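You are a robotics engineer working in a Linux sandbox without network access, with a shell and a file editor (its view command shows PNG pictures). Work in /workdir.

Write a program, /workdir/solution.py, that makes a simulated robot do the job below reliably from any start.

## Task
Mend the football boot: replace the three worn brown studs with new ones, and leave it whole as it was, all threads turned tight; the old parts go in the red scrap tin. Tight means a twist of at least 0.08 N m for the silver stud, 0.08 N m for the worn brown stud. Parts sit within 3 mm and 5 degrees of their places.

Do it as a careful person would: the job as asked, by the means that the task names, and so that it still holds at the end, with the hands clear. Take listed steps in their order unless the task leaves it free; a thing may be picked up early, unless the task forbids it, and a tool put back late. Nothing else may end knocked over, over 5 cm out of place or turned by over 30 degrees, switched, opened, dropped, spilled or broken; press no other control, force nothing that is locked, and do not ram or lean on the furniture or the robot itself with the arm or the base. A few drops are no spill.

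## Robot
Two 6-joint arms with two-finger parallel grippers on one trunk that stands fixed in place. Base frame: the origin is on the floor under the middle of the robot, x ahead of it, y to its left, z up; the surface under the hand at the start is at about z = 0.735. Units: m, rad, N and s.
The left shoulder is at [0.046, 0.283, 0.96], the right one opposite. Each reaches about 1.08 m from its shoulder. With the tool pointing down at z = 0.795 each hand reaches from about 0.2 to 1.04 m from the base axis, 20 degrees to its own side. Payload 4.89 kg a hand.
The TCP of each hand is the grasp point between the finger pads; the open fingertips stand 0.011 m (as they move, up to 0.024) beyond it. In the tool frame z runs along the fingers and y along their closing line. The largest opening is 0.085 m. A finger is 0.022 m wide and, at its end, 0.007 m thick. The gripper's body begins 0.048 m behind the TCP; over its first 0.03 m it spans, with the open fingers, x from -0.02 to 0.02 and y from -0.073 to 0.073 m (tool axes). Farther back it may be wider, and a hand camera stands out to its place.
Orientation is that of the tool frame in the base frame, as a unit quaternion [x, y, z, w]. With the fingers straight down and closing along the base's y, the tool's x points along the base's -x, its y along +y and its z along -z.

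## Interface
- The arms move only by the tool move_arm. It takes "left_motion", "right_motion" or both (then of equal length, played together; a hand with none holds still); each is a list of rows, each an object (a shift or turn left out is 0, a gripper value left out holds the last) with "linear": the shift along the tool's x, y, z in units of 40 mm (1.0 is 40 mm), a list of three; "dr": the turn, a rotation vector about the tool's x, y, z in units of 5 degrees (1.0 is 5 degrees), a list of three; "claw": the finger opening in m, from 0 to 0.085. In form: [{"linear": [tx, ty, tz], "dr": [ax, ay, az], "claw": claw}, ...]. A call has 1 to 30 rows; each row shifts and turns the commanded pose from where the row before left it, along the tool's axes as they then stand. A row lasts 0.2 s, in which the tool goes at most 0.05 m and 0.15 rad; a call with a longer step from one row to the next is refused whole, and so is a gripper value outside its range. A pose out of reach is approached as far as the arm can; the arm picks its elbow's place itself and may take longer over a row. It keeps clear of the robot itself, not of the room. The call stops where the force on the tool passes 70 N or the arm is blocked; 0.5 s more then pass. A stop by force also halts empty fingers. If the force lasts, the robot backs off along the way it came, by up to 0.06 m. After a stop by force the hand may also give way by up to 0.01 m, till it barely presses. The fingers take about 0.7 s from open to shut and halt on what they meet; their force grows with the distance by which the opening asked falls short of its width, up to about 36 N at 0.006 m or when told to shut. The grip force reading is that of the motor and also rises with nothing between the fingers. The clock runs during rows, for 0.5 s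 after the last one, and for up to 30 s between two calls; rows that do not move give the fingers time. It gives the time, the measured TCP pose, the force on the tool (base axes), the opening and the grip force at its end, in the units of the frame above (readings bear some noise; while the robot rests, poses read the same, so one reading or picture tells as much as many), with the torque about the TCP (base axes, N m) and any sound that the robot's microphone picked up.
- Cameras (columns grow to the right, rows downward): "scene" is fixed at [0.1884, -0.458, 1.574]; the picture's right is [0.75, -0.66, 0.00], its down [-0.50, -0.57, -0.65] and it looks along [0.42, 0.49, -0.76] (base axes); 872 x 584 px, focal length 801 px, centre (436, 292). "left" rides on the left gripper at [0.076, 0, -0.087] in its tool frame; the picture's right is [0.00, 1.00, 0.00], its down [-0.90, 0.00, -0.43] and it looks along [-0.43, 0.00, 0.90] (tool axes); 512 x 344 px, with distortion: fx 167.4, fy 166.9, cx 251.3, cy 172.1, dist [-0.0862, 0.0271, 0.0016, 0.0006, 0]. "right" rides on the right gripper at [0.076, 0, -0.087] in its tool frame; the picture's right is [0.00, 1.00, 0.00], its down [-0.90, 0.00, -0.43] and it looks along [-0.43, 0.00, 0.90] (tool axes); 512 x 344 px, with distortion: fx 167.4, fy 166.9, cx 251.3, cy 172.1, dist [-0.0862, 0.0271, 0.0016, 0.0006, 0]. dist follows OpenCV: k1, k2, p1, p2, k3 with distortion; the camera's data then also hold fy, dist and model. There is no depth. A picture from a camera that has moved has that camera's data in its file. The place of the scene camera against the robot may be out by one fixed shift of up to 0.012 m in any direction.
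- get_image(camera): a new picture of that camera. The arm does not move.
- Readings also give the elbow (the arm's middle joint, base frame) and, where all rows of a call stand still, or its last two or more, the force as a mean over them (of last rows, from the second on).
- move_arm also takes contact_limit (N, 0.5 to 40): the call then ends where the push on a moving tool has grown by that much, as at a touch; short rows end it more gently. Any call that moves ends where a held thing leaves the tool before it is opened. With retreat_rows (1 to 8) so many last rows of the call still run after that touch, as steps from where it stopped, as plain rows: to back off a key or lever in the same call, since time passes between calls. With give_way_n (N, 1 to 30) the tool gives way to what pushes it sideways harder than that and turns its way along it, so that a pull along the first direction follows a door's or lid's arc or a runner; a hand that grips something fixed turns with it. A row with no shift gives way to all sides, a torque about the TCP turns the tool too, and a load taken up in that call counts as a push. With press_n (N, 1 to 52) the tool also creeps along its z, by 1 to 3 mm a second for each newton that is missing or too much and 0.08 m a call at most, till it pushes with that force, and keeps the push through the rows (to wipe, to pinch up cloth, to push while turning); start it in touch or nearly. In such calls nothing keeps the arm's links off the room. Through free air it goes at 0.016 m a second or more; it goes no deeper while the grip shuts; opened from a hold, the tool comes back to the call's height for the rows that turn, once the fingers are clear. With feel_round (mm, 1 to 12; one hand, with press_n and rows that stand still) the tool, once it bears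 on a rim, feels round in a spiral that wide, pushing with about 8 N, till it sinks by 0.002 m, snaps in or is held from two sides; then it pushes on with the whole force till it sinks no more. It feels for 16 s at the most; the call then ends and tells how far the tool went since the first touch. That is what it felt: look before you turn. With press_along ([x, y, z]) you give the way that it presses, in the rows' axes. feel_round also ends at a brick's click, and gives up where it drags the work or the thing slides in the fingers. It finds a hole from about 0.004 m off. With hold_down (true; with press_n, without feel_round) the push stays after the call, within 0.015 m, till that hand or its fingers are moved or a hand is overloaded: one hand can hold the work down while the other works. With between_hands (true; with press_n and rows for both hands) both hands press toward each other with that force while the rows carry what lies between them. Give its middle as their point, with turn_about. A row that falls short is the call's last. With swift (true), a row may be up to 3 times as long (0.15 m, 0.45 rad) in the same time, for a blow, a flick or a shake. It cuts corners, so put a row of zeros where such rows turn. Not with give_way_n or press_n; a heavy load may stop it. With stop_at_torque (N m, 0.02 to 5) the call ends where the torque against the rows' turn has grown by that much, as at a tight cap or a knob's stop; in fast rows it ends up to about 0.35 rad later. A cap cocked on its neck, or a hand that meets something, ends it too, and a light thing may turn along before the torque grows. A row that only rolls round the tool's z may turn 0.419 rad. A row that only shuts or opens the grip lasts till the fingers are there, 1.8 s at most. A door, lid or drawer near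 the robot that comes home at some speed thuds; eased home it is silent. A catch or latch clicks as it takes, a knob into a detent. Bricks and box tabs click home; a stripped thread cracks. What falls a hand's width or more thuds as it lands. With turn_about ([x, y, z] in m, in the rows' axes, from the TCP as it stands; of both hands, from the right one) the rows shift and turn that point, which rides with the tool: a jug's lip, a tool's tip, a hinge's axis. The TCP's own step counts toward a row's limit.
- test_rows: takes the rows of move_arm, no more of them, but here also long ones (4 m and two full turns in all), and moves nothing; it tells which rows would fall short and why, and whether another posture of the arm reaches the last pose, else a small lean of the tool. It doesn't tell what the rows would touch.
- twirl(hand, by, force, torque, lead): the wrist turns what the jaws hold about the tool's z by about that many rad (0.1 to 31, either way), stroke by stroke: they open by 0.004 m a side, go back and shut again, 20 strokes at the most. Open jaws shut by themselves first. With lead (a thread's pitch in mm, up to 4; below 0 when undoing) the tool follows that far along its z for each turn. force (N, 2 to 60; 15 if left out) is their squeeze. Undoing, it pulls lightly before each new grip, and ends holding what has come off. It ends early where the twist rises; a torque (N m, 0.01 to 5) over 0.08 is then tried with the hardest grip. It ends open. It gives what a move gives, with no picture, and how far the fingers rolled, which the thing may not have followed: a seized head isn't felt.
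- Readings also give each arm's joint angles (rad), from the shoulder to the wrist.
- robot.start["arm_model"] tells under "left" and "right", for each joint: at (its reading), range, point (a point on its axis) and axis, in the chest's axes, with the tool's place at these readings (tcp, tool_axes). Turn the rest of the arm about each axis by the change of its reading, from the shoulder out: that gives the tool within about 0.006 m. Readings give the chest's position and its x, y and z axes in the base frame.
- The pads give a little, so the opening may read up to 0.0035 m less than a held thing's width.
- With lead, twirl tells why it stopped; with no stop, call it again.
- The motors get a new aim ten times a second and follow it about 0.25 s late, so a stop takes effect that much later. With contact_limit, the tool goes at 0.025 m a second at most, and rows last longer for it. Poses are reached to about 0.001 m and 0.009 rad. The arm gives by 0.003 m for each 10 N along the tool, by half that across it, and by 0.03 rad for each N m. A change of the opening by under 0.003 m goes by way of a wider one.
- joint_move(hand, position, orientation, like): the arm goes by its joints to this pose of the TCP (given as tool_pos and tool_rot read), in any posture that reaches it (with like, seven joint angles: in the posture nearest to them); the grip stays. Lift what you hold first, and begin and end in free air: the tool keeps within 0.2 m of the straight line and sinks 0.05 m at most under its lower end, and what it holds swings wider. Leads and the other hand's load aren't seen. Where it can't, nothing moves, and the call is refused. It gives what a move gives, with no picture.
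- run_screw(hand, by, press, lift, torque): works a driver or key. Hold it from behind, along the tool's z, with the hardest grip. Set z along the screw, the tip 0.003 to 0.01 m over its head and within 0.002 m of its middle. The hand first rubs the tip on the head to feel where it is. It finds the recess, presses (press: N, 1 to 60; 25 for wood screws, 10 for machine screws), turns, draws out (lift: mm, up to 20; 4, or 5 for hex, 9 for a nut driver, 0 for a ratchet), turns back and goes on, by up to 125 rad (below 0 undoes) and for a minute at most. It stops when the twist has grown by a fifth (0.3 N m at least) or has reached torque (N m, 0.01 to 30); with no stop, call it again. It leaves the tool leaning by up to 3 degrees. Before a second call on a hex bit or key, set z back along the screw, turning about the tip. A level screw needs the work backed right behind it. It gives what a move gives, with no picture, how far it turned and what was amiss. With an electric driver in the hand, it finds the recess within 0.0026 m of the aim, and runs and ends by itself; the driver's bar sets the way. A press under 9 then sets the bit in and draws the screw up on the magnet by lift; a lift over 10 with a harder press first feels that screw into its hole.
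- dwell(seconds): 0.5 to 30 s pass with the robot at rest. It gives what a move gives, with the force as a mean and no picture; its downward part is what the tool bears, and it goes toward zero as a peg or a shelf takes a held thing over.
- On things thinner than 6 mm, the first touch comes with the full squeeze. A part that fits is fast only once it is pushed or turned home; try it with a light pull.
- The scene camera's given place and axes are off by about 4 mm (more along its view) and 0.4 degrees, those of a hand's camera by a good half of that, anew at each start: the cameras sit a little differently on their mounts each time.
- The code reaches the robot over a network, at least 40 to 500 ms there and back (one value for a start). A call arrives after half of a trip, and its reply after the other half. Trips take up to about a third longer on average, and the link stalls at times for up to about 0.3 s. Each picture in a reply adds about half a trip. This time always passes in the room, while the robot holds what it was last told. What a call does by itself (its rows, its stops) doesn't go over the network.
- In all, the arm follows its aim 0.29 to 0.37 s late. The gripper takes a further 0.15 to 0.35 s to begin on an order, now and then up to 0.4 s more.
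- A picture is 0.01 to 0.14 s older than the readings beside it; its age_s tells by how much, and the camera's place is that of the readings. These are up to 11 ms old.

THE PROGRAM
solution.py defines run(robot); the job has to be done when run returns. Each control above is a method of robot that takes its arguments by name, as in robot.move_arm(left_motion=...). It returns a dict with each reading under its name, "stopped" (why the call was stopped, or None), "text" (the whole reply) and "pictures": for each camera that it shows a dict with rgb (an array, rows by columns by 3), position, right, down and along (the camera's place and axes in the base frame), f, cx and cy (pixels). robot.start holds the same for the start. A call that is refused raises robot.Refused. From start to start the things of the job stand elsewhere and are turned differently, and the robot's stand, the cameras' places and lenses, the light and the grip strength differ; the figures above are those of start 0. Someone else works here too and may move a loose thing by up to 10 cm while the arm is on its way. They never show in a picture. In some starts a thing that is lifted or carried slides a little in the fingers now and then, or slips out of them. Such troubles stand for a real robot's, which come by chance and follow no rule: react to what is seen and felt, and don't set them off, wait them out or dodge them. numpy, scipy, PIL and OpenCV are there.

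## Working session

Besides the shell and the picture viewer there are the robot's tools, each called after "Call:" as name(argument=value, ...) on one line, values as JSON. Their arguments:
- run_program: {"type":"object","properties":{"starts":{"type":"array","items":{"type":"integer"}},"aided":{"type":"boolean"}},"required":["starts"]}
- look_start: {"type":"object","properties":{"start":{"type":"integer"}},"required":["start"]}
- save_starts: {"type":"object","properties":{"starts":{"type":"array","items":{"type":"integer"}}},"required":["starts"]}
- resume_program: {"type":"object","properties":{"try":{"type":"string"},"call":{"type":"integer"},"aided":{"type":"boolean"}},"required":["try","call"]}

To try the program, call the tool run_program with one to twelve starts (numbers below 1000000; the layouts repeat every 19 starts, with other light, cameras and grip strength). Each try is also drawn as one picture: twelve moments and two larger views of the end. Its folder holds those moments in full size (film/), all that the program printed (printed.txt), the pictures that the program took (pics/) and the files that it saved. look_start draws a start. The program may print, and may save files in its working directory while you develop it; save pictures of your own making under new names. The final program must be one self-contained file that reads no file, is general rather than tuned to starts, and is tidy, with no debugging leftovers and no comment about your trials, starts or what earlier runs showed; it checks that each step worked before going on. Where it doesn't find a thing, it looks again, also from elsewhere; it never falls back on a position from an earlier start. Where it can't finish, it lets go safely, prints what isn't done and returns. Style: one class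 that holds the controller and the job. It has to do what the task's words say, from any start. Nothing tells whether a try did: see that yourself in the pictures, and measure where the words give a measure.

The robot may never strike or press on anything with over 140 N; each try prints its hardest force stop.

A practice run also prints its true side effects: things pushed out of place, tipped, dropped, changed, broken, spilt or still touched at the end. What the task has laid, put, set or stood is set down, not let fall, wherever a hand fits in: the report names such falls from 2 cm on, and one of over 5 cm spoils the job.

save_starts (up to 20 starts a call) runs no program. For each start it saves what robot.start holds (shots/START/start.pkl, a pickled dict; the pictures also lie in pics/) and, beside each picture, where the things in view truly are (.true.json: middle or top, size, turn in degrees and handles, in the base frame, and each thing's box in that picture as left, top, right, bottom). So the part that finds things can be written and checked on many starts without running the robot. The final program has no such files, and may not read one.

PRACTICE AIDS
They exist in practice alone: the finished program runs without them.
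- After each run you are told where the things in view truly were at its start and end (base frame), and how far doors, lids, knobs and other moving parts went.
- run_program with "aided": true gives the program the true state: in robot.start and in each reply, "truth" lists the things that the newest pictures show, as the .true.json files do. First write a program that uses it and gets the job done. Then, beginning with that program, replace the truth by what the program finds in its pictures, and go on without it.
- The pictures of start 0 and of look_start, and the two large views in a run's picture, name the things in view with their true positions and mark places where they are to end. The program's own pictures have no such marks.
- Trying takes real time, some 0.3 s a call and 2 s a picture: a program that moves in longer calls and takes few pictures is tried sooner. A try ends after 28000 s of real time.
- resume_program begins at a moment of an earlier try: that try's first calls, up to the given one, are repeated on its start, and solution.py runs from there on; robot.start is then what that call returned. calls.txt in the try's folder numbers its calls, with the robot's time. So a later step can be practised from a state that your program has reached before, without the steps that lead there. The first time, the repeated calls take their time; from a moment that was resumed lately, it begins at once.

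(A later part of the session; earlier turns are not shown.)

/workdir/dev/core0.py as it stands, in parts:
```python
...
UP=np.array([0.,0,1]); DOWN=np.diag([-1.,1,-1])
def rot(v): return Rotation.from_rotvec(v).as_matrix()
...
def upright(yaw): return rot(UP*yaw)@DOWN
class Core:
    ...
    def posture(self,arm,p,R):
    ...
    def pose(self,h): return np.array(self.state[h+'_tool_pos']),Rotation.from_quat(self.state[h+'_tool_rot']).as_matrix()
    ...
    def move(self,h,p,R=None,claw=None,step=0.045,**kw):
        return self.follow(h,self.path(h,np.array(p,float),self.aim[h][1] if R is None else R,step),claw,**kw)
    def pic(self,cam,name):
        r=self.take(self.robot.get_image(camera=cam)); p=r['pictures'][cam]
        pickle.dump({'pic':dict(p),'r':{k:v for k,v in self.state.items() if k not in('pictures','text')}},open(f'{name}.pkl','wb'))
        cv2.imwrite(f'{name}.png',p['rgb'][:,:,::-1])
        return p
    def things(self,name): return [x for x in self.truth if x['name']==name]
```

View /workdir/dev/m.png

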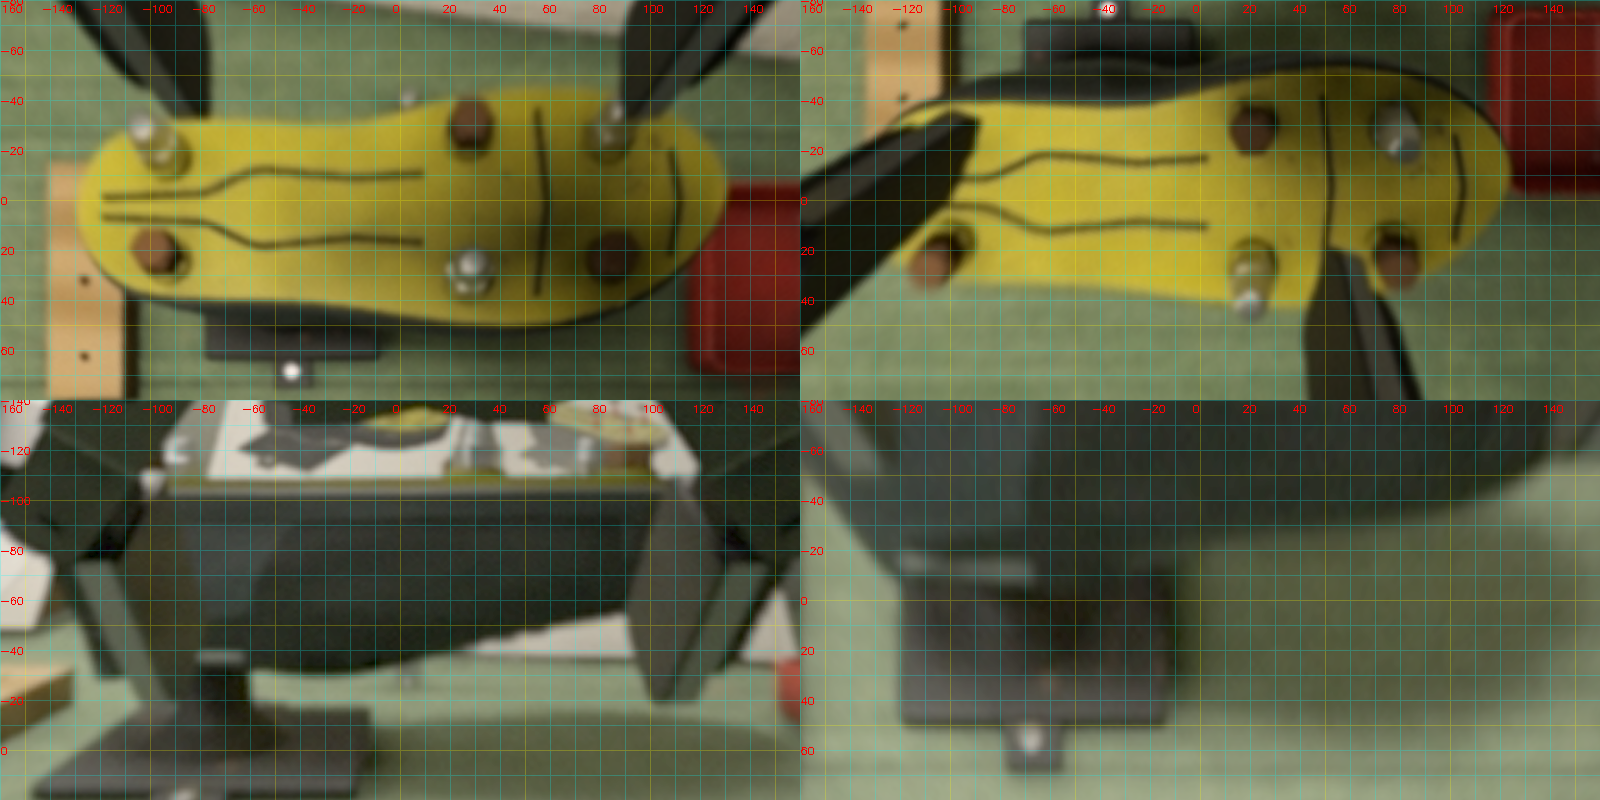

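```bash
cd /workdir && cat > dev/e8.py <<'E'
def run(robot):
    b=Core(robot); D=np.radians
    T=list(b.truth)
    pickle.dump({'truth':T,'start':{k:v for k,v in robot.start.items()}},open('start.pkl','wb'))
    br=np.array([t['centre'] for t in b.things('worn brown stud')])
    c=np.array([br[:,0].min()+0.022,br[:,1].min()+0.08,0])
    b.move('left',[0.40,0.30,1.25],upright(0),claw=0.0)
    b.pic('scene','s0')
    h='right'; arm=b.arms[h]
    def rolled(p,q): 
        R=upright(0); return R@rot(UP*arm.sense*(q-b.posture(arm,np.array(p),R).roll))
    p=c+[0,0,1.02]; b.move(h,p,upright(0),claw=0.0); b.pic(h,'w0')
    p=c+[0,0.035,0.885]; b.move(h,p,upright(0))
    b.move(h,p-[0,0,0.025],step=0.002,contact_limit=2)
    print('TOUCH',b.pose(h)[0])
    p=c+[0,0,0.93]
    b.move(h,p)
    for k,q in enumerate([2.35,0.8,-0.8,-2.35]):
        b.move(h,p,rolled(p,q)); b.pic(h,f'v{k}')
    print('TRUTH',b.truth)
    pickle.dump(b.truth,open('truth.pkl','wb'))
E
cat dev/core0.py dev/e8.py > solution.py
```

```text
(no output)
```

Call:
run_program(starts=[19,20,22,24,25,28,29,31,32,35], aided=true)

```text
start 19: the program ran to its end; ended at 26 s after 15 calls; force stops 0; side effects: none; picture: runs/013_start19/film.png
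truly, at the start (base frame, m): silver stud middle [0.519, 0.054, 0.746], turned -129.0 degrees; silver stud middle [0.599, 0.048, 0.853], turned -90.0 degrees; silver stud middle [0.549, -0.074, 0.853], turned -90.0 degrees; silver stud middle [0.599, 0.106, 0.746], turned -164.0 degrees; silver stud middle [0.669, -0.163, 0.746], turned -68.0 degrees; silver stud middle [0.606, -0.13, 0.853], turned -90.0 degrees; worn brown stud middle [0.557, 0.048, 0.849], turned -90.0 degrees; worn brown stud middle [0.607, -0.074, 0.849], turned -90.0 degrees; worn brown stud middle [0.556, -0.13, 0.849], turned -90.0 degrees; scrap tin top [0.578, -0.263, 0.739], turned -90.0 degrees; stud holder middle [0.578, 0.142, 0.745], turned -90.0 degrees; red lace middle [0.569, 0.312, 0.745]; red lace tip middle [0.565, 0.322, 0.738], turned -91.0 degrees; red scrap tin middle [0.578, -0.263, 0.749], turned -90.0 degrees
truly, at the end (base frame, m): silver stud middle [0.519, 0.054, 0.746], turned -129.0 degrees; silver stud middle [0.599, 0.048, 0.853], turned -90.0 degrees; silver stud middle [0.549, -0.074, 0.853], turned -90.0 degrees; silver stud middle [0.599, 0.106, 0.746], turned -164.0 degrees; silver stud middle [0.669, -0.163, 0.746], turned -68.0 degrees; silver stud middle [0.606, -0.13, 0.853], turned -90.0 degrees; worn brown stud middle [0.557, 0.048, 0.849], turned -90.0 degrees; worn brown stud middle [0.607, -0.074, 0.849], turned -90.0 degrees; worn brown stud middle [0.556, -0.13, 0.849], turned -90.0 degrees; scrap tin top [0.578, -0.263, 0.739], turned -90.0 degrees; stud holder middle [0.578, 0.142, 0.745], turned -90.0 degrees; leaflet middle [0.841, -0.08, 0.868], turned -100.0 degrees; red scrap tin middle [0.578, -0.263, 0.749], turned -90.0 degrees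; red lace middle [0.569, 0.312, 0.745]; red lace tip middle [0.565, 0.322, 0.738], turned -91.0 degrees
0.   0.08] roll 2.35 2.354 0.0  []
mv right 19.2 [ 0.578 -0.05   0.93 ] err [-0.3  0.5 -0.5] [-0.11  0.02 -0.09] roll 0.8 0.799 0.0  []
mv right 22.5 [ 0.578 -0.05   0.93 ] err [-0.4  1.   0.4] [-0.19 -0.13 -0.11] roll -0.8 -0.801 0.0  []
mv right 25.8 [ 0.578 -0.05   0.93 ] err [-0.   1.1 -1.1] [-0.13 -0.09  0.28] roll -2.35 -2.344 0.0  []
TRUTH [{'name': 'silver stud', 'centre': [0.519, 0.054, 0.746], 'size': [0.018, 0.016, 0.022], 'yaw': -129.0, 'tilt': 0, 'foot_top_z': [0.735, 0.757]}, {'name': 'silver stud', 'centre': [0.599, 0.048, 0.853], 'size': [0.018, 0.016, 0.022], 'yaw': -90.0, 'tilt': 0, 'foot_top_z': [0.842, 0.864]}, {'name': 'silver stud', 'centre': [0.549, -0.074, 0.853], 'size': [0.018, 0.016, 0.022], 'yaw': -90.0, 'tilt': 0, 'foot_top_z': [0.842, 0.864]}, {'name': 'silver stud', 'centre': [0.599, 0.106, 0.746], 'size': [0.018, 0.016, 0.022], 'yaw': -164.0, 'tilt': 0, 'foot_top_z': [0.735, 0.757]}, {'name': 'silver stud', 'centre': [0.669, -0.163, 0.746], 'size': [0.018, 0.016, 0.022], 'yaw': -68.0, 'tilt': 0, 'foot_top_z': [0.735, 0.757]}, {'name': 'silver stud', 'centre': [0.606, -0.13, 0.853], 'size': [0.018, 0.016, 0.022], 'yaw': -90.0, 'tilt': 0, 'foot_top_z': [0.842, 0.864]}, {'name': 'worn brown stud', 'centre': [0.557, 0.048, 0.849], 'size': [0.018, 0.016, 0.016], 'yaw': -90.0, 'tilt': 0, 'foot_top_z': [0.842, 0.857]}, {'name': 'worn brown stud', 'centre': [0.607, -0.074, 0.849], 'size': [0.018, 0.016, 0.016], 'yaw': -90.0, 'tilt': 0, 'foot_top_z': [0.842, 0.857]}, {'name': 'worn brown stud', 'centre': [0.556, -0.13, 0.849], 'size': [0.018, 0.016, 0.016], 'yaw': -90.0, 'tilt': 0, 'foot_top_z': [0.842, 0.857]}, {'name': 'scrap tin', 'top': [0.578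, -0.263, 0.739], 'size': [0.074, 0.104], 'yaw': -90.0}, {'name': 'stud holder', 'centre': [0.578, 0.142, 0.745], 'size': [0.044, 0.14, 0.02], 'yaw': -90.0, 'tilt': 0, 'foot_top_z': [0.735, 0.755]}, {'name': 'leaflet', 'centre': [0.841, -0.08, 0.868], 'size': [0.42, 0.193, 0.265], 'yaw': -100.0, 'tilt': 0, 'foot_top_z': [0.735, 1.0]}, {'name': 'red scrap tin', 'centre': [0.578, -0.263, 0.749], 'size': [0.08, 0.11, 0.028], 'yaw': -90.0, 'tilt': 0, 'foot_top_z': [0.735, 0.763]}, {'name': 'red lace', 'centre': [0.569, 0.312, 0.745], 'corners': [[0.474, 0.299, 0.737], [0.645, 0.252, 0.737], [0.681, 0.299, 0.737], [0.54, 0.423, 0.817]], 'top_z': 0.818}, {'name': 'red lace tip', 'centre': [0.565, 0.322, 0.738], 'size': [0.006, 0.007, 0.03], 'yaw': -91.0, 'tilt': 90, 'foot_top_z': [0.735, 0.741]}]

start 20: the program ran to its end; ended at 29 s after 15 calls; force stops 0; side effects: none; picture: runs/013_start20/film.png
truly, at the start (base frame, m): silver stud middle [0.489, 0.016, 0.746], turned -50.0 degrees; silver stud middle [0.649, -0.002, 0.853], turned -90.0 degrees; silver stud middle [0.599, -0.124, 0.853], turned -90.0 degrees; silver stud middle [0.656, 0.046, 0.746], turned -144.0 degrees; silver stud middle [0.55, 0.139, 0.746], turned -13.0 degrees; silver stud middle [0.656, -0.18, 0.853], turned -90.0 degrees; worn brown stud middle [0.607, -0.002, 0.849], turned -90.0 degrees; worn brown stud middle [0.657, -0.124, 0.849], turned -90.0 degrees; worn brown stud middle [0.606, -0.18, 0.849], turned -90.0 degrees; scrap tin top [0.526, -0.136, 0.739], turned -37.0 degrees; red lace middle [0.62, 0.262, 0.745]; stud holder middle [0.628, 0.092, 0.745], turned -90.0 degrees; red scrap tin middle [0.526, -0.136, 0.749], turned -37.0 degrees; red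 lace tip middle [0.615, 0.272, 0.738], turned -91.0 degrees; leaflet middle [0.914, -0.149, 0.868], turned -88.0 degrees
truly, at the end (base frame, m): silver stud middle [0.489, 0.016, 0.746], turned -50.0 degrees; silver stud middle [0.649, -0.002, 0.853], turned -90.0 degrees; silver stud middle [0.599, -0.124, 0.853], turned -90.0 degrees; silver stud middle [0.656, 0.046, 0.746], turned -144.0 degrees; silver stud middle [0.55, 0.139, 0.746], turned -13.0 degrees; silver stud middle [0.656, -0.18, 0.853], turned -90.0 degrees; worn brown stud middle [0.607, -0.002, 0.849], turned -90.0 degrees; worn brown stud middle [0.657, -0.124, 0.849], turned -90.0 degrees; worn brown stud middle [0.606, -0.18, 0.849], turned -90.0 degrees; scrap tin top [0.526, -0.136, 0.739], turned -37.0 degrees; red scrap tin middle [0.526, -0.136, 0.749], turned -37.0 degrees; stud holder middle [0.628, 0.092, 0.745], turned -90.0 degrees; leaflet middle [0.914, -0.149, 0.868], turned -88.0 degrees; red lace middle [0.62, 0.262, 0.745]; red lace tip middle [0.615, 0.272, 0.738], turned -91.0 degrees
 roll 2.35 2.351 0.0002  []
mv right 20.7 [ 0.628 -0.1    0.93 ] err [ 0.3  1.4 -0.1] [-0.14 -0.08 -0.32] roll 0.8 0.796 0.0002  []
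mv right 24.5 [ 0.628 -0.1    0.93 ] err [ 0.2  1.3 -0.3] [ 0.06 -0.1  -0.01] roll -0.8 -0.799 0.0002  []
mv right 28.3 [ 0.628 -0.1    0.93 ] err [ 0.2  1.3 -0.2] [-0.03 -0.11 -0.09] roll -2.35 -2.349 0.0002  []
TRUTH [{'name': 'silver stud', 'centre': [0.489, 0.016, 0.746], 'size': [0.018, 0.016, 0.022], 'yaw': -50.0, 'tilt': 0, 'foot_top_z': [0.735, 0.757]}, {'name': 'silver stud', 'centre': [0.649, -0.002, 0.853], 'size': [0.018, 0.016, 0.022], 'yaw': -90.0, 'tilt': 0, 'foot_top_z': [0.842, 0.864]}, {'name': 'silver stud', 'centre': [0.599, -0.124, 0.853], 'size': [0.018, 0.016, 0.022], 'yaw': -90.0, 'tilt': 0, 'foot_top_z': [0.842, 0.864]}, {'name': 'silver stud', 'centre': [0.656, 0.046, 0.746], 'size': [0.018, 0.016, 0.022], 'yaw': -144.0, 'tilt': 0, 'foot_top_z': [0.735, 0.757]}, {'name': 'silver stud', 'centre': [0.55, 0.139, 0.746], 'size': [0.018, 0.016, 0.022], 'yaw': -13.0, 'tilt': 0, 'foot_top_z': [0.735, 0.757]}, {'name': 'silver stud', 'centre': [0.656, -0.18, 0.853], 'size': [0.018, 0.016, 0.022], 'yaw': -90.0, 'tilt': 0, 'foot_top_z': [0.842, 0.864]}, {'name': 'worn brown stud', 'centre': [0.607, -0.002, 0.849], 'size': [0.018, 0.016, 0.016], 'yaw': -90.0, 'tilt': 0, 'foot_top_z': [0.842, 0.857]}, {'name': 'worn brown stud', 'centre': [0.657, -0.124, 0.849], 'size': [0.018, 0.016, 0.016], 'yaw': -90.0, 'tilt': 0, 'foot_top_z': [0.842, 0.857]}, {'name': 'worn brown stud', 'centre': [0.606, -0.18, 0.849], 'size': [0.018, 0.016, 0.016], 'yaw': -90.0, 'tilt': 0, 'foot_top_z': [0.842, 0.857]}, {'name': 'scrap tin', 'top': [0.526, -0.136, 0.739], 'size': [0.074, 0.104], 'yaw': -37.0}, {'name': 'red scrap tin', 'centre': [0.526, -0.136, 0.749], 'size': [0.08, 0.11, 0.028], 'yaw': -37.0, 'tilt': 0, 'foot_top_z': [0.735, 0.763]}, {'name': 'stud holder', 'centre':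 [0.628, 0.092, 0.745], 'size': [0.044, 0.14, 0.02], 'yaw': -90.0, 'tilt': 0, 'foot_top_z': [0.735, 0.755]}, {'name': 'leaflet', 'centre': [0.914, -0.149, 0.868], 'size': [0.42, 0.193, 0.265], 'yaw': -88.0, 'tilt': 0, 'foot_top_z': [0.735, 1.0]}, {'name': 'red lace', 'centre': [0.62, 0.262, 0.745], 'corners': [[0.524, 0.249, 0.737], [0.695, 0.201, 0.737], [0.731, 0.249, 0.737], [0.59, 0.373, 0.817]], 'top_z': 0.818}, {'name': 'red lace tip', 'centre': [0.615, 0.272, 0.738], 'size': [0.006, 0.007, 0.03], 'yaw': -91.0, 'tilt': 90, 'foot_top_z': [0.735, 0.741]}]

start 22: the program ran to its end; ended at 31 s after 15 calls; force stops 0; side effects: none; picture: runs/013_start22/film.png
truly, at the start (base frame, m): silver stud middle [0.665, -0.062, 0.746], turned -145.0 degrees; silver stud middle [0.799, -0.052, 0.853], turned -90.0 degrees; silver stud middle [0.749, -0.174, 0.853], turned -90.0 degrees; silver stud middle [0.678, -0.214, 0.746], turned -137.0 degrees; silver stud middle [0.644, -0.136, 0.746], turned 113.0 degrees; silver stud middle [0.806, -0.23, 0.853], turned -90.0 degrees; worn brown stud middle [0.757, -0.052, 0.849], turned -90.0 degrees; worn brown stud middle [0.807, -0.174, 0.849], turned -90.0 degrees; worn brown stud middle [0.756, -0.23, 0.849], turned -90.0 degrees; scrap tin top [0.778, -0.363, 0.739], turned -90.0 degrees; red scrap tin middle [0.778, -0.363, 0.749], turned -90.0 degrees; red lace middle [0.77, 0.212, 0.745]; stud holder middle [0.778, 0.042, 0.745], turned -90.0 degrees; red lace tip middle [0.765, 0.222, 0.738], turned -91.0 degrees
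truly, at the end (base frame, m): silver stud middle [0.665, -0.062, 0.746], turned -145.0 degrees; silver stud middle [0.799, -0.052, 0.853], turned -90.0 degrees; silver stud middle [0.749, -0.174, 0.853], turned -90.0 degrees; silver stud middle [0.678, -0.214, 0.746], turned -137.0 degrees; silver stud middle [0.644, -0.136, 0.746], turned 113.0 degrees; silver stud middle [0.806, -0.23, 0.853], turned -90.0 degrees; worn brown stud middle [0.757, -0.052, 0.849], turned -90.0 degrees; worn brown stud middle [0.807, -0.174, 0.849], turned -90.0 degrees; worn brown stud middle [0.756, -0.23, 0.849], turned -90.0 degrees; scrap tin top [0.778, -0.363, 0.739], turned -90.0 degrees; leaflet middle [0.967, -0.199, 0.868], turned -92.0 degrees; stud holder middle [0.778, 0.042, 0.745], turned -90.0 degrees; red scrap tin middle [0.778, -0.363, 0.749], turned -90.0 degrees; red lace middle [0.77, 0.212, 0.745]; red lace tip middle [0.765, 0.222, 0.738], turned -91.0 degrees
.1  -0.04] roll 2.35 2.351 0.0  []
mv right 21.5 [ 0.778 -0.15   0.93 ] err [0.1 1.3 0. ] [ 0.18  0.18 -0.01] roll 0.8 0.799 0.0  []
mv right 25.7 [ 0.778 -0.15   0.93 ] err [-0.2  0.5 -0.7] [ 0.1   0.05 -0.07] roll -0.8 -0.799 0.0  []
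mv right 29.8 [ 0.778 -0.15   0.93 ] err [-0.2  0.2  0.9] [ 0.03  0.11 -0.25] roll -2.35 -2.353 0.0  []
TRUTH [{'name': 'silver stud', 'centre': [0.665, -0.062, 0.746], 'size': [0.018, 0.016, 0.022], 'yaw': -145.0, 'tilt': 0, 'foot_top_z': [0.735, 0.757]}, {'name': 'silver stud', 'centre': [0.799, -0.052, 0.853], 'size': [0.018, 0.016, 0.022], 'yaw': -90.0, 'tilt': 0, 'foot_top_z': [0.842, 0.864]}, {'name': 'silver stud', 'centre': [0.749, -0.174, 0.853], 'size': [0.018, 0.016, 0.022], 'yaw': -90.0, 'tilt': 0, 'foot_top_z': [0.842, 0.864]}, {'name': 'silver stud', 'centre': [0.678, -0.214, 0.746], 'size': [0.018, 0.016, 0.022], 'yaw': -137.0, 'tilt': 0, 'foot_top_z': [0.735, 0.757]}, {'name': 'silver stud', 'centre': [0.644, -0.136, 0.746], 'size': [0.018, 0.016, 0.022], 'yaw': 113.0, 'tilt': 0, 'foot_top_z': [0.735, 0.757]}, {'name': 'silver stud', 'centre': [0.806, -0.23, 0.853], 'size': [0.018, 0.016, 0.022], 'yaw': -90.0, 'tilt': 0, 'foot_top_z': [0.842, 0.864]}, {'name': 'worn brown stud', 'centre': [0.757, -0.052, 0.849], 'size': [0.018, 0.016, 0.016], 'yaw': -90.0, 'tilt': 0, 'foot_top_z': [0.842, 0.857]}, {'name': 'worn brown stud', 'centre': [0.807, -0.174, 0.849], 'size': [0.018, 0.016, 0.016], 'yaw': -90.0, 'tilt': 0, 'foot_top_z': [0.842, 0.857]}, {'name': 'worn brown stud', 'centre': [0.756, -0.23, 0.849], 'size': [0.018, 0.016, 0.016], 'yaw': -90.0, 'tilt': 0, 'foot_top_z': [0.842, 0.857]}, {'name': 'scrap tin', 'top': [0.778, -0.363, 0.739], 'size': [0.074, 0.104], 'yaw': -90.0}, {'name': 'leaflet', 'centre': [0.967, -0.199, 0.868], 'size': [0.42, 0.193, 0.265], 'yaw': -92.0, 'tilt': 0, 'foot_top_z': [0.735, 1.0]}, {'name': 'stud holder', 'centre': [0.778, 0.042, 0.745], 'size': [0.044, 0.14, 0.02], 'yaw': -90.0, 'tilt': 0, 'foot_top_z': [0.735, 0.755]}, {'name':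 'red scrap tin', 'centre': [0.778, -0.363, 0.749], 'size': [0.08, 0.11, 0.028], 'yaw': -90.0, 'tilt': 0, 'foot_top_z': [0.735, 0.763]}, {'name': 'red lace', 'centre': [0.77, 0.212, 0.745], 'corners': [[0.674, 0.199, 0.737], [0.845, 0.151, 0.737], [0.881, 0.199, 0.737], [0.74, 0.323, 0.817]], 'top_z': 0.818}, {'name': 'red lace tip', 'centre': [0.765, 0.222, 0.738], 'size': [0.006, 0.007, 0.03], 'yaw': -91.0, 'tilt': 90, 'foot_top_z': [0.735, 0.741]}]

start 24: the program ran to its end; ended at 26 s after 15 calls; force stops 0; side effects: none; picture: runs/013_start24/film.png
truly, at the start (base frame, m): silver stud middle [0.49, 0.085, 0.743], turned -115.0 degrees; silver stud middle [0.699, -0.002, 0.853], turned -90.0 degrees; silver stud middle [0.649, -0.124, 0.853], turned -90.0 degrees; silver stud middle [0.778, -0.074, 0.746], turned 32.0 degrees; silver stud middle [0.699, 0.15, 0.743], turned -164.0 degrees; silver stud middle [0.706, -0.18, 0.853], turned -90.0 degrees; worn brown stud middle [0.657, -0.002, 0.849], turned -90.0 degrees; worn brown stud middle [0.707, -0.124, 0.849], turned -90.0 degrees; worn brown stud middle [0.656, -0.18, 0.849], turned -90.0 degrees; scrap tin top [0.59, -0.252, 0.739], turned -106.0 degrees; red scrap tin middle [0.59, -0.252, 0.749], turned -106.0 degrees; leaflet middle [0.943, -0.197, 0.868], turned -97.0 degrees; stud holder middle [0.611, 0.117, 0.745], turned -97.0 degrees; red lace middle [0.67, 0.263, 0.745]
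truly, at the end (base frame, m): silver stud middle [0.49, 0.085, 0.743], turned -115.0 degrees; silver stud middle [0.699, -0.002, 0.853], turned -90.0 degrees; silver stud middle [0.649, -0.124, 0.853], turned -90.0 degrees; silver stud middle [0.778, -0.074, 0.746], turned 32.0 degrees; silver stud middle [0.699, 0.15, 0.743], turned -164.0 degrees; silver stud middle [0.706, -0.18, 0.853], turned -90.0 degrees; worn brown stud middle [0.657, -0.002, 0.849], turned -90.0 degrees; worn brown stud middle [0.707, -0.124, 0.849], turned -90.0 degrees; worn brown stud middle [0.656, -0.18, 0.849], turned -90.0 degrees; scrap tin top [0.59, -0.252, 0.739], turned -106.0 degrees; red scrap tin middle [0.59, -0.252, 0.749], turned -106.0 degrees; stud holder middle [0.611, 0.117, 0.745], turned -97.0 degrees; leaflet middle [0.943, -0.197, 0.868], turned -97.0 degrees; red lace middle [0.67, 0.263, 0.745]; red lace tip middle [0.665, 0.272, 0.738], turned -91.0 degrees
 roll 2.35 2.351 0.0001  []
mv right 18.7 [ 0.678 -0.1    0.93 ] err [-0.2  0.3  0. ] [-0.11  0.03  0.  ] roll 0.8 0.798 0.0001  []
mv right 22.1 [ 0.678 -0.1    0.93 ] err [-0.5  0.4 -0.2] [0.1  0.06 0.02] roll -0.8 -0.799 0.0001  []
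mv right 25.4 [ 0.678 -0.1    0.93 ] err [-0.2 -0.   0. ] [ 0.11 -0.03  0.12] roll -2.35 -2.349 0.0001  []
TRUTH [{'name': 'silver stud', 'centre': [0.49, 0.085, 0.743], 'size': [0.018, 0.016, 0.022], 'yaw': -115.0, 'tilt': 108, 'foot_top_z': [0.732, 0.755]}, {'name': 'silver stud', 'centre': [0.699, -0.002, 0.853], 'size': [0.018, 0.016, 0.022], 'yaw': -90.0, 'tilt': 0, 'foot_top_z': [0.842, 0.864]}, {'name': 'silver stud', 'centre': [0.649, -0.124, 0.853], 'size': [0.018, 0.016, 0.022], 'yaw': -90.0, 'tilt': 0, 'foot_top_z': [0.842, 0.864]}, {'name': 'silver stud', 'centre': [0.778, -0.074, 0.746], 'size': [0.018, 0.016, 0.022], 'yaw': 32.0, 'tilt': 0, 'foot_top_z': [0.735, 0.757]}, {'name': 'silver stud', 'centre': [0.699, 0.15, 0.743], 'size': [0.018, 0.016, 0.022], 'yaw': -164.0, 'tilt': 90, 'foot_top_z': [0.731, 0.755]}, {'name': 'silver stud', 'centre': [0.706, -0.18, 0.853], 'size': [0.018, 0.016, 0.022], 'yaw': -90.0, 'tilt': 0, 'foot_top_z': [0.842, 0.864]}, {'name': 'worn brown stud', 'centre': [0.657, -0.002, 0.849], 'size': [0.018, 0.016, 0.016], 'yaw': -90.0, 'tilt': 0, 'foot_top_z': [0.842, 0.857]}, {'name': 'worn brown stud', 'centre': [0.707, -0.124, 0.849], 'size': [0.018, 0.016, 0.016], 'yaw': -90.0, 'tilt': 0, 'foot_top_z': [0.842, 0.857]}, {'name': 'worn brown stud', 'centre': [0.656, -0.18, 0.849], 'size': [0.018, 0.016, 0.016], 'yaw': -90.0, 'tilt': 0, 'foot_top_z': [0.842, 0.857]}, {'name': 'scrap tin', 'top': [0.59, -0.252, 0.739], 'size': [0.074, 0.104], 'yaw': -106.0}, {'name': 'red scrap tin', 'centre': [0.59, -0.252, 0.749], 'size': [0.08, 0.11, 0.028], 'yaw': -106.0, 'tilt': 0, 'foot_top_z': [0.735, 0.763]}, {'name': 'stud holder', 'centre': [0.611, 0.117, 0.745], 'size': [0.044, 0.14, 0.02], 'yaw': -97.0, 'tilt': 0, 'foot_top_z': [0.735, 0.755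]}, {'name': 'leaflet', 'centre': [0.943, -0.197, 0.868], 'size': [0.42, 0.193, 0.265], 'yaw': -97.0, 'tilt': 0, 'foot_top_z': [0.735, 1.0]}, {'name': 'red lace', 'centre': [0.67, 0.263, 0.745], 'corners': [[0.574, 0.249, 0.737], [0.745, 0.202, 0.737], [0.781, 0.249, 0.737], [0.64, 0.373, 0.817]], 'top_z': 0.818}, {'name': 'red lace tip', 'centre': [0.665, 0.272, 0.738], 'size': [0.006, 0.007, 0.03], 'yaw': -91.0, 'tilt': 90, 'foot_top_z': [0.735, 0.741]}]

start 25: the program ran to its end; ended at 27 s after 15 calls; force stops 0; side effects: none; picture: runs/013_start25/film.png
truly, at the start (base frame, m): silver stud middle [0.535, -0.047, 0.746], turned 156.0 degrees; silver stud middle [0.699, -0.002, 0.853], turned -90.0 degrees; silver stud middle [0.649, -0.124, 0.853], turned -90.0 degrees; silver stud middle [0.601, -0.057, 0.746], turned 144.0 degrees; silver stud middle [0.63, 0.134, 0.746], turned 45.0 degrees; silver stud middle [0.706, -0.18, 0.853], turned -90.0 degrees; worn brown stud middle [0.657, -0.002, 0.849], turned -90.0 degrees; worn brown stud middle [0.707, -0.124, 0.849], turned -90.0 degrees; worn brown stud middle [0.656, -0.18, 0.849], turned -90.0 degrees; scrap tin top [0.706, -0.266, 0.739], turned 122.0 degrees; red lace middle [0.67, 0.262, 0.745]; red lace tip middle [0.665, 0.272, 0.738], turned -91.0 degrees; stud holder middle [0.678, 0.092, 0.745], turned -90.0 degrees; red scrap tin middle [0.706, -0.266, 0.749], turned 122.0 degrees
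truly, at the end (base frame, m): silver stud middle [0.535, -0.047, 0.746], turned 156.0 degrees; silver stud middle [0.699, -0.002, 0.853], turned -90.0 degrees; silver stud middle [0.649, -0.124, 0.853], turned -90.0 degrees; silver stud middle [0.601, -0.057, 0.746], turned 144.0 degrees; silver stud middle [0.63, 0.134, 0.746], turned 45.0 degrees; silver stud middle [0.706, -0.18, 0.853], turned -90.0 degrees; worn brown stud middle [0.657, -0.002, 0.849], turned -90.0 degrees; worn brown stud middle [0.707, -0.124, 0.849], turned -90.0 degrees; worn brown stud middle [0.656, -0.18, 0.849], turned -90.0 degrees; scrap tin top [0.706, -0.266, 0.739], turned 122.0 degrees; leaflet middle [0.895, -0.118, 0.868], turned -90.0 degrees; red scrap tin middle [0.706, -0.266, 0.749], turned 122.0 degrees; stud holder middle [0.678, 0.092, 0.745], turned -90.0 degrees; red lace middle [0.67, 0.262, 0.745]; red lace tip middle [0.665, 0.272, 0.738], turned -91.0 degrees
-0.08  0.02] roll 2.35 2.353 0.0  []
mv right 19.0 [ 0.678 -0.1    0.93 ] err [-0.1 -0.5 -0.9] [-0.11  0.03  0.08] roll 0.8 0.801 0.0  []
mv right 22.9 [ 0.678 -0.1    0.93 ] err [-0.3  0.4 -1.4] [ 0.06 -0.1  -0.16] roll -0.8 -0.801 0.0  []
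mv right 26.6 [ 0.678 -0.1    0.93 ] err [-0.1  0.3 -0.3] [ 0.03  0.11 -0.02] roll -2.35 -2.347 0.0  []
TRUTH [{'name': 'silver stud', 'centre': [0.535, -0.047, 0.746], 'size': [0.018, 0.016, 0.022], 'yaw': 156.0, 'tilt': 0, 'foot_top_z': [0.735, 0.757]}, {'name': 'silver stud', 'centre': [0.699, -0.002, 0.853], 'size': [0.018, 0.016, 0.022], 'yaw': -90.0, 'tilt': 0, 'foot_top_z': [0.842, 0.864]}, {'name': 'silver stud', 'centre': [0.649, -0.124, 0.853], 'size': [0.018, 0.016, 0.022], 'yaw': -90.0, 'tilt': 0, 'foot_top_z': [0.842, 0.864]}, {'name': 'silver stud', 'centre': [0.601, -0.057, 0.746], 'size': [0.018, 0.016, 0.022], 'yaw': 144.0, 'tilt': 0, 'foot_top_z': [0.735, 0.757]}, {'name': 'silver stud', 'centre': [0.63, 0.134, 0.746], 'size': [0.018, 0.016, 0.022], 'yaw': 45.0, 'tilt': 0, 'foot_top_z': [0.735, 0.757]}, {'name': 'silver stud', 'centre': [0.706, -0.18, 0.853], 'size': [0.018, 0.016, 0.022], 'yaw': -90.0, 'tilt': 0, 'foot_top_z': [0.842, 0.864]}, {'name': 'worn brown stud', 'centre': [0.657, -0.002, 0.849], 'size': [0.018, 0.016, 0.016], 'yaw': -90.0, 'tilt': 0, 'foot_top_z': [0.842, 0.857]}, {'name': 'worn brown stud', 'centre': [0.707, -0.124, 0.849], 'size': [0.018, 0.016, 0.016], 'yaw': -90.0, 'tilt': 0, 'foot_top_z': [0.842, 0.857]}, {'name': 'worn brown stud', 'centre': [0.656, -0.18, 0.849], 'size': [0.018, 0.016, 0.016], 'yaw': -90.0, 'tilt': 0, 'foot_top_z': [0.842, 0.857]}, {'name': 'scrap tin', 'top': [0.706, -0.266, 0.739], 'size': [0.074, 0.104], 'yaw': 122.0}, {'name': 'leaflet', 'centre': [0.895, -0.118, 0.868], 'size': [0.42, 0.193, 0.265], 'yaw': -90.0, 'tilt': 0, 'foot_top_z': [0.735, 1.0]}, {'name': 'red scrap tin', 'centre': [0.706, -0.266, 0.749], 'size': [0.08, 0.11, 0.028], 'yaw': 122.0, 'tilt': 0, 'foot_top_z': [0.735, 0.763]}, {'name':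 'stud holder', 'centre': [0.678, 0.092, 0.745], 'size': [0.044, 0.14, 0.02], 'yaw': -90.0, 'tilt': 0, 'foot_top_z': [0.735, 0.755]}, {'name': 'red lace', 'centre': [0.67, 0.262, 0.745], 'corners': [[0.574, 0.249, 0.737], [0.745, 0.201, 0.737], [0.781, 0.249, 0.737], [0.64, 0.373, 0.817]], 'top_z': 0.818}, {'name': 'red lace tip', 'centre': [0.665, 0.272, 0.738], 'size': [0.006, 0.007, 0.03], 'yaw': -91.0, 'tilt': 90, 'foot_top_z': [0.735, 0.741]}]

start 28: the program ran to its end; ended at 31 s after 15 calls; force stops 0; side effects: none; picture: runs/013_start28/film.png
truly, at the start (base frame, m): silver stud middle [0.478, -0.085, 0.746], turned -36.0 degrees; silver stud middle [0.599, 0.048, 0.853], turned -90.0 degrees; silver stud middle [0.549, -0.074, 0.853], turned -90.0 degrees; silver stud middle [0.503, 0.178, 0.746], turned -162.0 degrees; silver stud middle [0.66, 0.041, 0.746], turned -53.0 degrees; silver stud middle [0.606, -0.13, 0.853], turned -90.0 degrees; worn brown stud middle [0.557, 0.048, 0.849], turned -90.0 degrees; worn brown stud middle [0.607, -0.074, 0.849], turned -90.0 degrees; worn brown stud middle [0.556, -0.13, 0.849], turned -90.0 degrees; scrap tin top [0.578, -0.263, 0.739], turned -90.0 degrees; red scrap tin middle [0.578, -0.263, 0.749], turned -90.0 degrees; stud holder middle [0.578, 0.142, 0.745], turned -90.0 degrees; red lace middle [0.569, 0.312, 0.745]
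truly, at the end (base frame, m): silver stud middle [0.478, -0.085, 0.746], turned -36.0 degrees; silver stud middle [0.599, 0.048, 0.853], turned -90.0 degrees; silver stud middle [0.549, -0.074, 0.853], turned -90.0 degrees; silver stud middle [0.503, 0.178, 0.746], turned -162.0 degrees; silver stud middle [0.66, 0.041, 0.746], turned -53.0 degrees; silver stud middle [0.606, -0.13, 0.853], turned -90.0 degrees; worn brown stud middle [0.557, 0.048, 0.849], turned -90.0 degrees; worn brown stud middle [0.607, -0.074, 0.849], turned -90.0 degrees; worn brown stud middle [0.556, -0.13, 0.849], turned -90.0 degrees; scrap tin top [0.578, -0.263, 0.739], turned -90.0 degrees; stud holder middle [0.578, 0.142, 0.745], turned -90.0 degrees; leaflet middle [0.834, -0.099, 0.868], turned -104.0 degrees; red scrap tin middle [0.578, -0.263, 0.749], turned -90.0 degrees; red lace middle [0.569, 0.312, 0.745]; red lace tip middle [0.565, 0.322, 0.738], turned -91.0 degrees
0.03  0.24] roll 2.35 2.351 0.0  []
mv right 21.2 [ 0.578 -0.05   0.93 ] err [-0.4 -0.2  0.1] [ 0.11 -0.02 -0.31] roll 0.8 0.796 0.0  []
mv right 25.7 [ 0.578 -0.05   0.93 ] err [-0.4 -0.3  0. ] [-0.09 -0.07 -0.01] roll -0.8 -0.799 0.0  []
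mv right 30.0 [ 0.578 -0.05   0.93 ] err [-0.1 -0.5  0.3] [-0.23  0.04  0.17] roll -2.35 -2.349 0.0  []
TRUTH [{'name': 'silver stud', 'centre': [0.478, -0.085, 0.746], 'size': [0.018, 0.016, 0.022], 'yaw': -36.0, 'tilt': 0, 'foot_top_z': [0.735, 0.757]}, {'name': 'silver stud', 'centre': [0.599, 0.048, 0.853], 'size': [0.018, 0.016, 0.022], 'yaw': -90.0, 'tilt': 0, 'foot_top_z': [0.842, 0.864]}, {'name': 'silver stud', 'centre': [0.549, -0.074, 0.853], 'size': [0.018, 0.016, 0.022], 'yaw': -90.0, 'tilt': 0, 'foot_top_z': [0.842, 0.864]}, {'name': 'silver stud', 'centre': [0.503, 0.178, 0.746], 'size': [0.018, 0.016, 0.022], 'yaw': -162.0, 'tilt': 0, 'foot_top_z': [0.735, 0.757]}, {'name': 'silver stud', 'centre': [0.66, 0.041, 0.746], 'size': [0.018, 0.016, 0.022], 'yaw': -53.0, 'tilt': 0, 'foot_top_z': [0.735, 0.757]}, {'name': 'silver stud', 'centre': [0.606, -0.13, 0.853], 'size': [0.018, 0.016, 0.022], 'yaw': -90.0, 'tilt': 0, 'foot_top_z': [0.842, 0.864]}, {'name': 'worn brown stud', 'centre': [0.557, 0.048, 0.849], 'size': [0.018, 0.016, 0.016], 'yaw': -90.0, 'tilt': 0, 'foot_top_z': [0.842, 0.857]}, {'name': 'worn brown stud', 'centre': [0.607, -0.074, 0.849], 'size': [0.018, 0.016, 0.016], 'yaw': -90.0, 'tilt': 0, 'foot_top_z': [0.842, 0.857]}, {'name': 'worn brown stud', 'centre': [0.556, -0.13, 0.849], 'size': [0.018, 0.016, 0.016], 'yaw': -90.0, 'tilt': 0, 'foot_top_z': [0.842, 0.857]}, {'name': 'scrap tin', 'top': [0.578, -0.263, 0.739], 'size': [0.074, 0.104], 'yaw': -90.0}, {'name': 'stud holder', 'centre': [0.578, 0.142, 0.745], 'size': [0.044, 0.14, 0.02], 'yaw': -90.0, 'tilt': 0, 'foot_top_z': [0.735, 0.755]}, {'name': 'leaflet', 'centre': [0.834, -0.099, 0.868], 'size': [0.42, 0.193, 0.265], 'yaw': -104.0, 'tilt': 0, 'foot_top_z': [0.735, 1.0]}, {'name':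 'red scrap tin', 'centre': [0.578, -0.263, 0.749], 'size': [0.08, 0.11, 0.028], 'yaw': -90.0, 'tilt': 0, 'foot_top_z': [0.735, 0.763]}, {'name': 'red lace', 'centre': [0.569, 0.312, 0.745], 'corners': [[0.474, 0.299, 0.737], [0.645, 0.252, 0.737], [0.681, 0.299, 0.737], [0.54, 0.423, 0.817]], 'top_z': 0.818}, {'name': 'red lace tip', 'centre': [0.565, 0.322, 0.738], 'size': [0.006, 0.007, 0.03], 'yaw': -91.0, 'tilt': 90, 'foot_top_z': [0.735, 0.741]}]

start 29: the program ran to its end; ended at 30 s after 15 calls; force stops 0; side effects: none; picture: runs/013_start29/film.png
truly, at the start (base frame, m): silver stud middle [0.67, 0.109, 0.746], turned -147.0 degrees; silver stud middle [0.599, 0.048, 0.853], turned -90.0 degrees; silver stud middle [0.549, -0.074, 0.853], turned -90.0 degrees; silver stud middle [0.69, 0.159, 0.746], turned 13.0 degrees; silver stud middle [0.516, 0.098, 0.746], turned -79.0 degrees; silver stud middle [0.606, -0.13, 0.853], turned -90.0 degrees; worn brown stud middle [0.557, 0.048, 0.849], turned -90.0 degrees; worn brown stud middle [0.607, -0.074, 0.849], turned -90.0 degrees; worn brown stud middle [0.556, -0.13, 0.849], turned -90.0 degrees; scrap tin top [0.578, -0.263, 0.739], turned -90.0 degrees; stud holder middle [0.578, 0.142, 0.745], turned -90.0 degrees; red lace middle [0.569, 0.312, 0.745]; red lace tip middle [0.565, 0.322, 0.738], turned -91.0 degrees; red scrap tin middle [0.578, -0.263, 0.749], turned -90.0 degrees
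truly, at the end (base frame, m): silver stud middle [0.67, 0.109, 0.746], turned -147.0 degrees; silver stud middle [0.599, 0.048, 0.853], turned -90.0 degrees; silver stud middle [0.549, -0.074, 0.853], turned -90.0 degrees; silver stud middle [0.69, 0.159, 0.746], turned 13.0 degrees; silver stud middle [0.516, 0.098, 0.746], turned -79.0 degrees; silver stud middle [0.606, -0.13, 0.853], turned -90.0 degrees; worn brown stud middle [0.557, 0.048, 0.849], turned -90.0 degrees; worn brown stud middle [0.607, -0.074, 0.849], turned -90.0 degrees; worn brown stud middle [0.556, -0.13, 0.849], turned -90.0 degrees; scrap tin top [0.578, -0.263, 0.739], turned -90.0 degrees; stud holder middle [0.578, 0.142, 0.745], turned -90.0 degrees; red scrap tin middle [0.578, -0.263, 0.749], turned -90.0 degrees; leaflet middle [0.851, -0.094, 0.868], turned -98.0 degrees; red lace middle [0.569, 0.312, 0.745]; red lace tip middle [0.565, 0.322, 0.738], turned -91.0 degrees
-0.03 -0.16  0.24] roll 2.35 2.354 0.0  []
mv right 21.4 [ 0.578 -0.05   0.93 ] err [1.6 0.9 0. ] [ 0.22 -0.04 -0.2 ] roll 0.8 0.799 0.0  []
mv right 25.3 [ 0.578 -0.05   0.93 ] err [ 0.6  1.3 -0.5] [ 0.19  0.13 -0.01] roll -0.8 -0.798 0.0  []
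mv right 29.2 [ 0.578 -0.05   0.93 ] err [ 0.8  0.6 -0.3] [-0.2   0.16 -0.08] roll -2.35 -2.349 0.0  []
TRUTH [{'name': 'silver stud', 'centre': [0.67, 0.109, 0.746], 'size': [0.018, 0.016, 0.022], 'yaw': -147.0, 'tilt': 0, 'foot_top_z': [0.735, 0.757]}, {'name': 'silver stud', 'centre': [0.599, 0.048, 0.853], 'size': [0.018, 0.016, 0.022], 'yaw': -90.0, 'tilt': 0, 'foot_top_z': [0.842, 0.864]}, {'name': 'silver stud', 'centre': [0.549, -0.074, 0.853], 'size': [0.018, 0.016, 0.022], 'yaw': -90.0, 'tilt': 0, 'foot_top_z': [0.842, 0.864]}, {'name': 'silver stud', 'centre': [0.69, 0.159, 0.746], 'size': [0.018, 0.016, 0.022], 'yaw': 13.0, 'tilt': 0, 'foot_top_z': [0.735, 0.757]}, {'name': 'silver stud', 'centre': [0.516, 0.098, 0.746], 'size': [0.018, 0.016, 0.022], 'yaw': -79.0, 'tilt': 0, 'foot_top_z': [0.735, 0.757]}, {'name': 'silver stud', 'centre': [0.606, -0.13, 0.853], 'size': [0.018, 0.016, 0.022], 'yaw': -90.0, 'tilt': 0, 'foot_top_z': [0.842, 0.864]}, {'name': 'worn brown stud', 'centre': [0.557, 0.048, 0.849], 'size': [0.018, 0.016, 0.016], 'yaw': -90.0, 'tilt': 0, 'foot_top_z': [0.842, 0.857]}, {'name': 'worn brown stud', 'centre': [0.607, -0.074, 0.849], 'size': [0.018, 0.016, 0.016], 'yaw': -90.0, 'tilt': 0, 'foot_top_z': [0.842, 0.857]}, {'name': 'worn brown stud', 'centre': [0.556, -0.13, 0.849], 'size': [0.018, 0.016, 0.016], 'yaw': -90.0, 'tilt': 0, 'foot_top_z': [0.842, 0.857]}, {'name': 'scrap tin', 'top': [0.578, -0.263, 0.739], 'size': [0.074, 0.104], 'yaw': -90.0}, {'name': 'stud holder', 'centre': [0.578, 0.142, 0.745], 'size': [0.044, 0.14, 0.02], 'yaw': -90.0, 'tilt': 0, 'foot_top_z': [0.735, 0.755]}, {'name': 'red scrap tin', 'centre': [0.578, -0.263, 0.749], 'size': [0.08, 0.11, 0.028], 'yaw': -90.0, 'tilt': 0, 'foot_top_z': [0.735, 0.763]}, {'name':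 'leaflet', 'centre': [0.851, -0.094, 0.868], 'size': [0.42, 0.193, 0.265], 'yaw': -98.0, 'tilt': 0, 'foot_top_z': [0.735, 1.0]}, {'name': 'red lace', 'centre': [0.569, 0.312, 0.745], 'corners': [[0.474, 0.299, 0.737], [0.645, 0.252, 0.737], [0.681, 0.299, 0.737], [0.54, 0.423, 0.817]], 'top_z': 0.818}, {'name': 'red lace tip', 'centre': [0.565, 0.322, 0.738], 'size': [0.006, 0.007, 0.03], 'yaw': -91.0, 'tilt': 90, 'foot_top_z': [0.735, 0.741]}]

start 31: the program ran to its end; ended at 28 s after 15 calls; force stops 0; side effects: none; picture: runs/013_start31/film.png
truly, at the start (base frame, m): silver stud middle [0.721, -0.085, 0.746], turned 131.0 degrees; silver stud middle [0.849, 0.048, 0.853], turned -90.0 degrees; silver stud middle [0.799, -0.074, 0.853], turned -90.0 degrees; silver stud middle [0.758, 0.164, 0.746], turned 85.0 degrees; silver stud middle [0.856, -0.13, 0.853], turned -90.0 degrees; worn brown stud middle [0.807, 0.048, 0.849], turned -90.0 degrees; worn brown stud middle [0.857, -0.074, 0.849], turned -90.0 degrees; worn brown stud middle [0.806, -0.13, 0.849], turned -90.0 degrees; scrap tin top [0.845, -0.209, 0.739], turned 71.0 degrees; red scrap tin middle [0.845, -0.209, 0.749], turned 71.0 degrees
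truly, at the end (base frame, m): silver stud middle [0.721, -0.085, 0.746], turned 131.0 degrees; silver stud middle [0.849, 0.048, 0.853], turned -90.0 degrees; silver stud middle [0.799, -0.074, 0.853], turned -90.0 degrees; silver stud middle [0.908, -0.066, 0.746], turned 132.0 degrees; silver stud middle [0.758, 0.164, 0.746], turned 85.0 degrees; silver stud middle [0.856, -0.13, 0.853], turned -90.0 degrees; worn brown stud middle [0.807, 0.048, 0.849], turned -90.0 degrees; worn brown stud middle [0.857, -0.074, 0.849], turned -90.0 degrees; worn brown stud middle [0.806, -0.13, 0.849], turned -90.0 degrees; scrap tin top [0.845, -0.209, 0.739], turned 71.0 degrees; red scrap tin middle [0.845, -0.209, 0.749], turned 71.0 degrees; stud holder middle [0.758, 0.125, 0.745], turned -53.0 degrees; leaflet middle [1.097, -0.119, 0.868], turned -94.0 degrees; red lace middle [0.819, 0.313, 0.745]; red lace tip middle [0.815, 0.322, 0.738], turned -91.0 degrees
0.43] roll 2.35 2.36 0.0002  []
mv right 19.5 [ 0.828 -0.05   0.93 ] err [-0.3  1.  -0.3] [-0.14 -0.08 -0.1 ] roll 0.8 0.799 0.0002  []
mv right 23.2 [ 0.828 -0.05   0.93 ] err [-0.3  1.  -0.1] [ 0.16 -0.04  0.34] roll -0.8 -0.794 0.0002  []
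mv right 27.0 [ 0.828 -0.05   0.93 ] err [ 0.2  0.5 -0.2] [-0.08  0.14  0.14] roll -2.35 -2.346 0.0002  []
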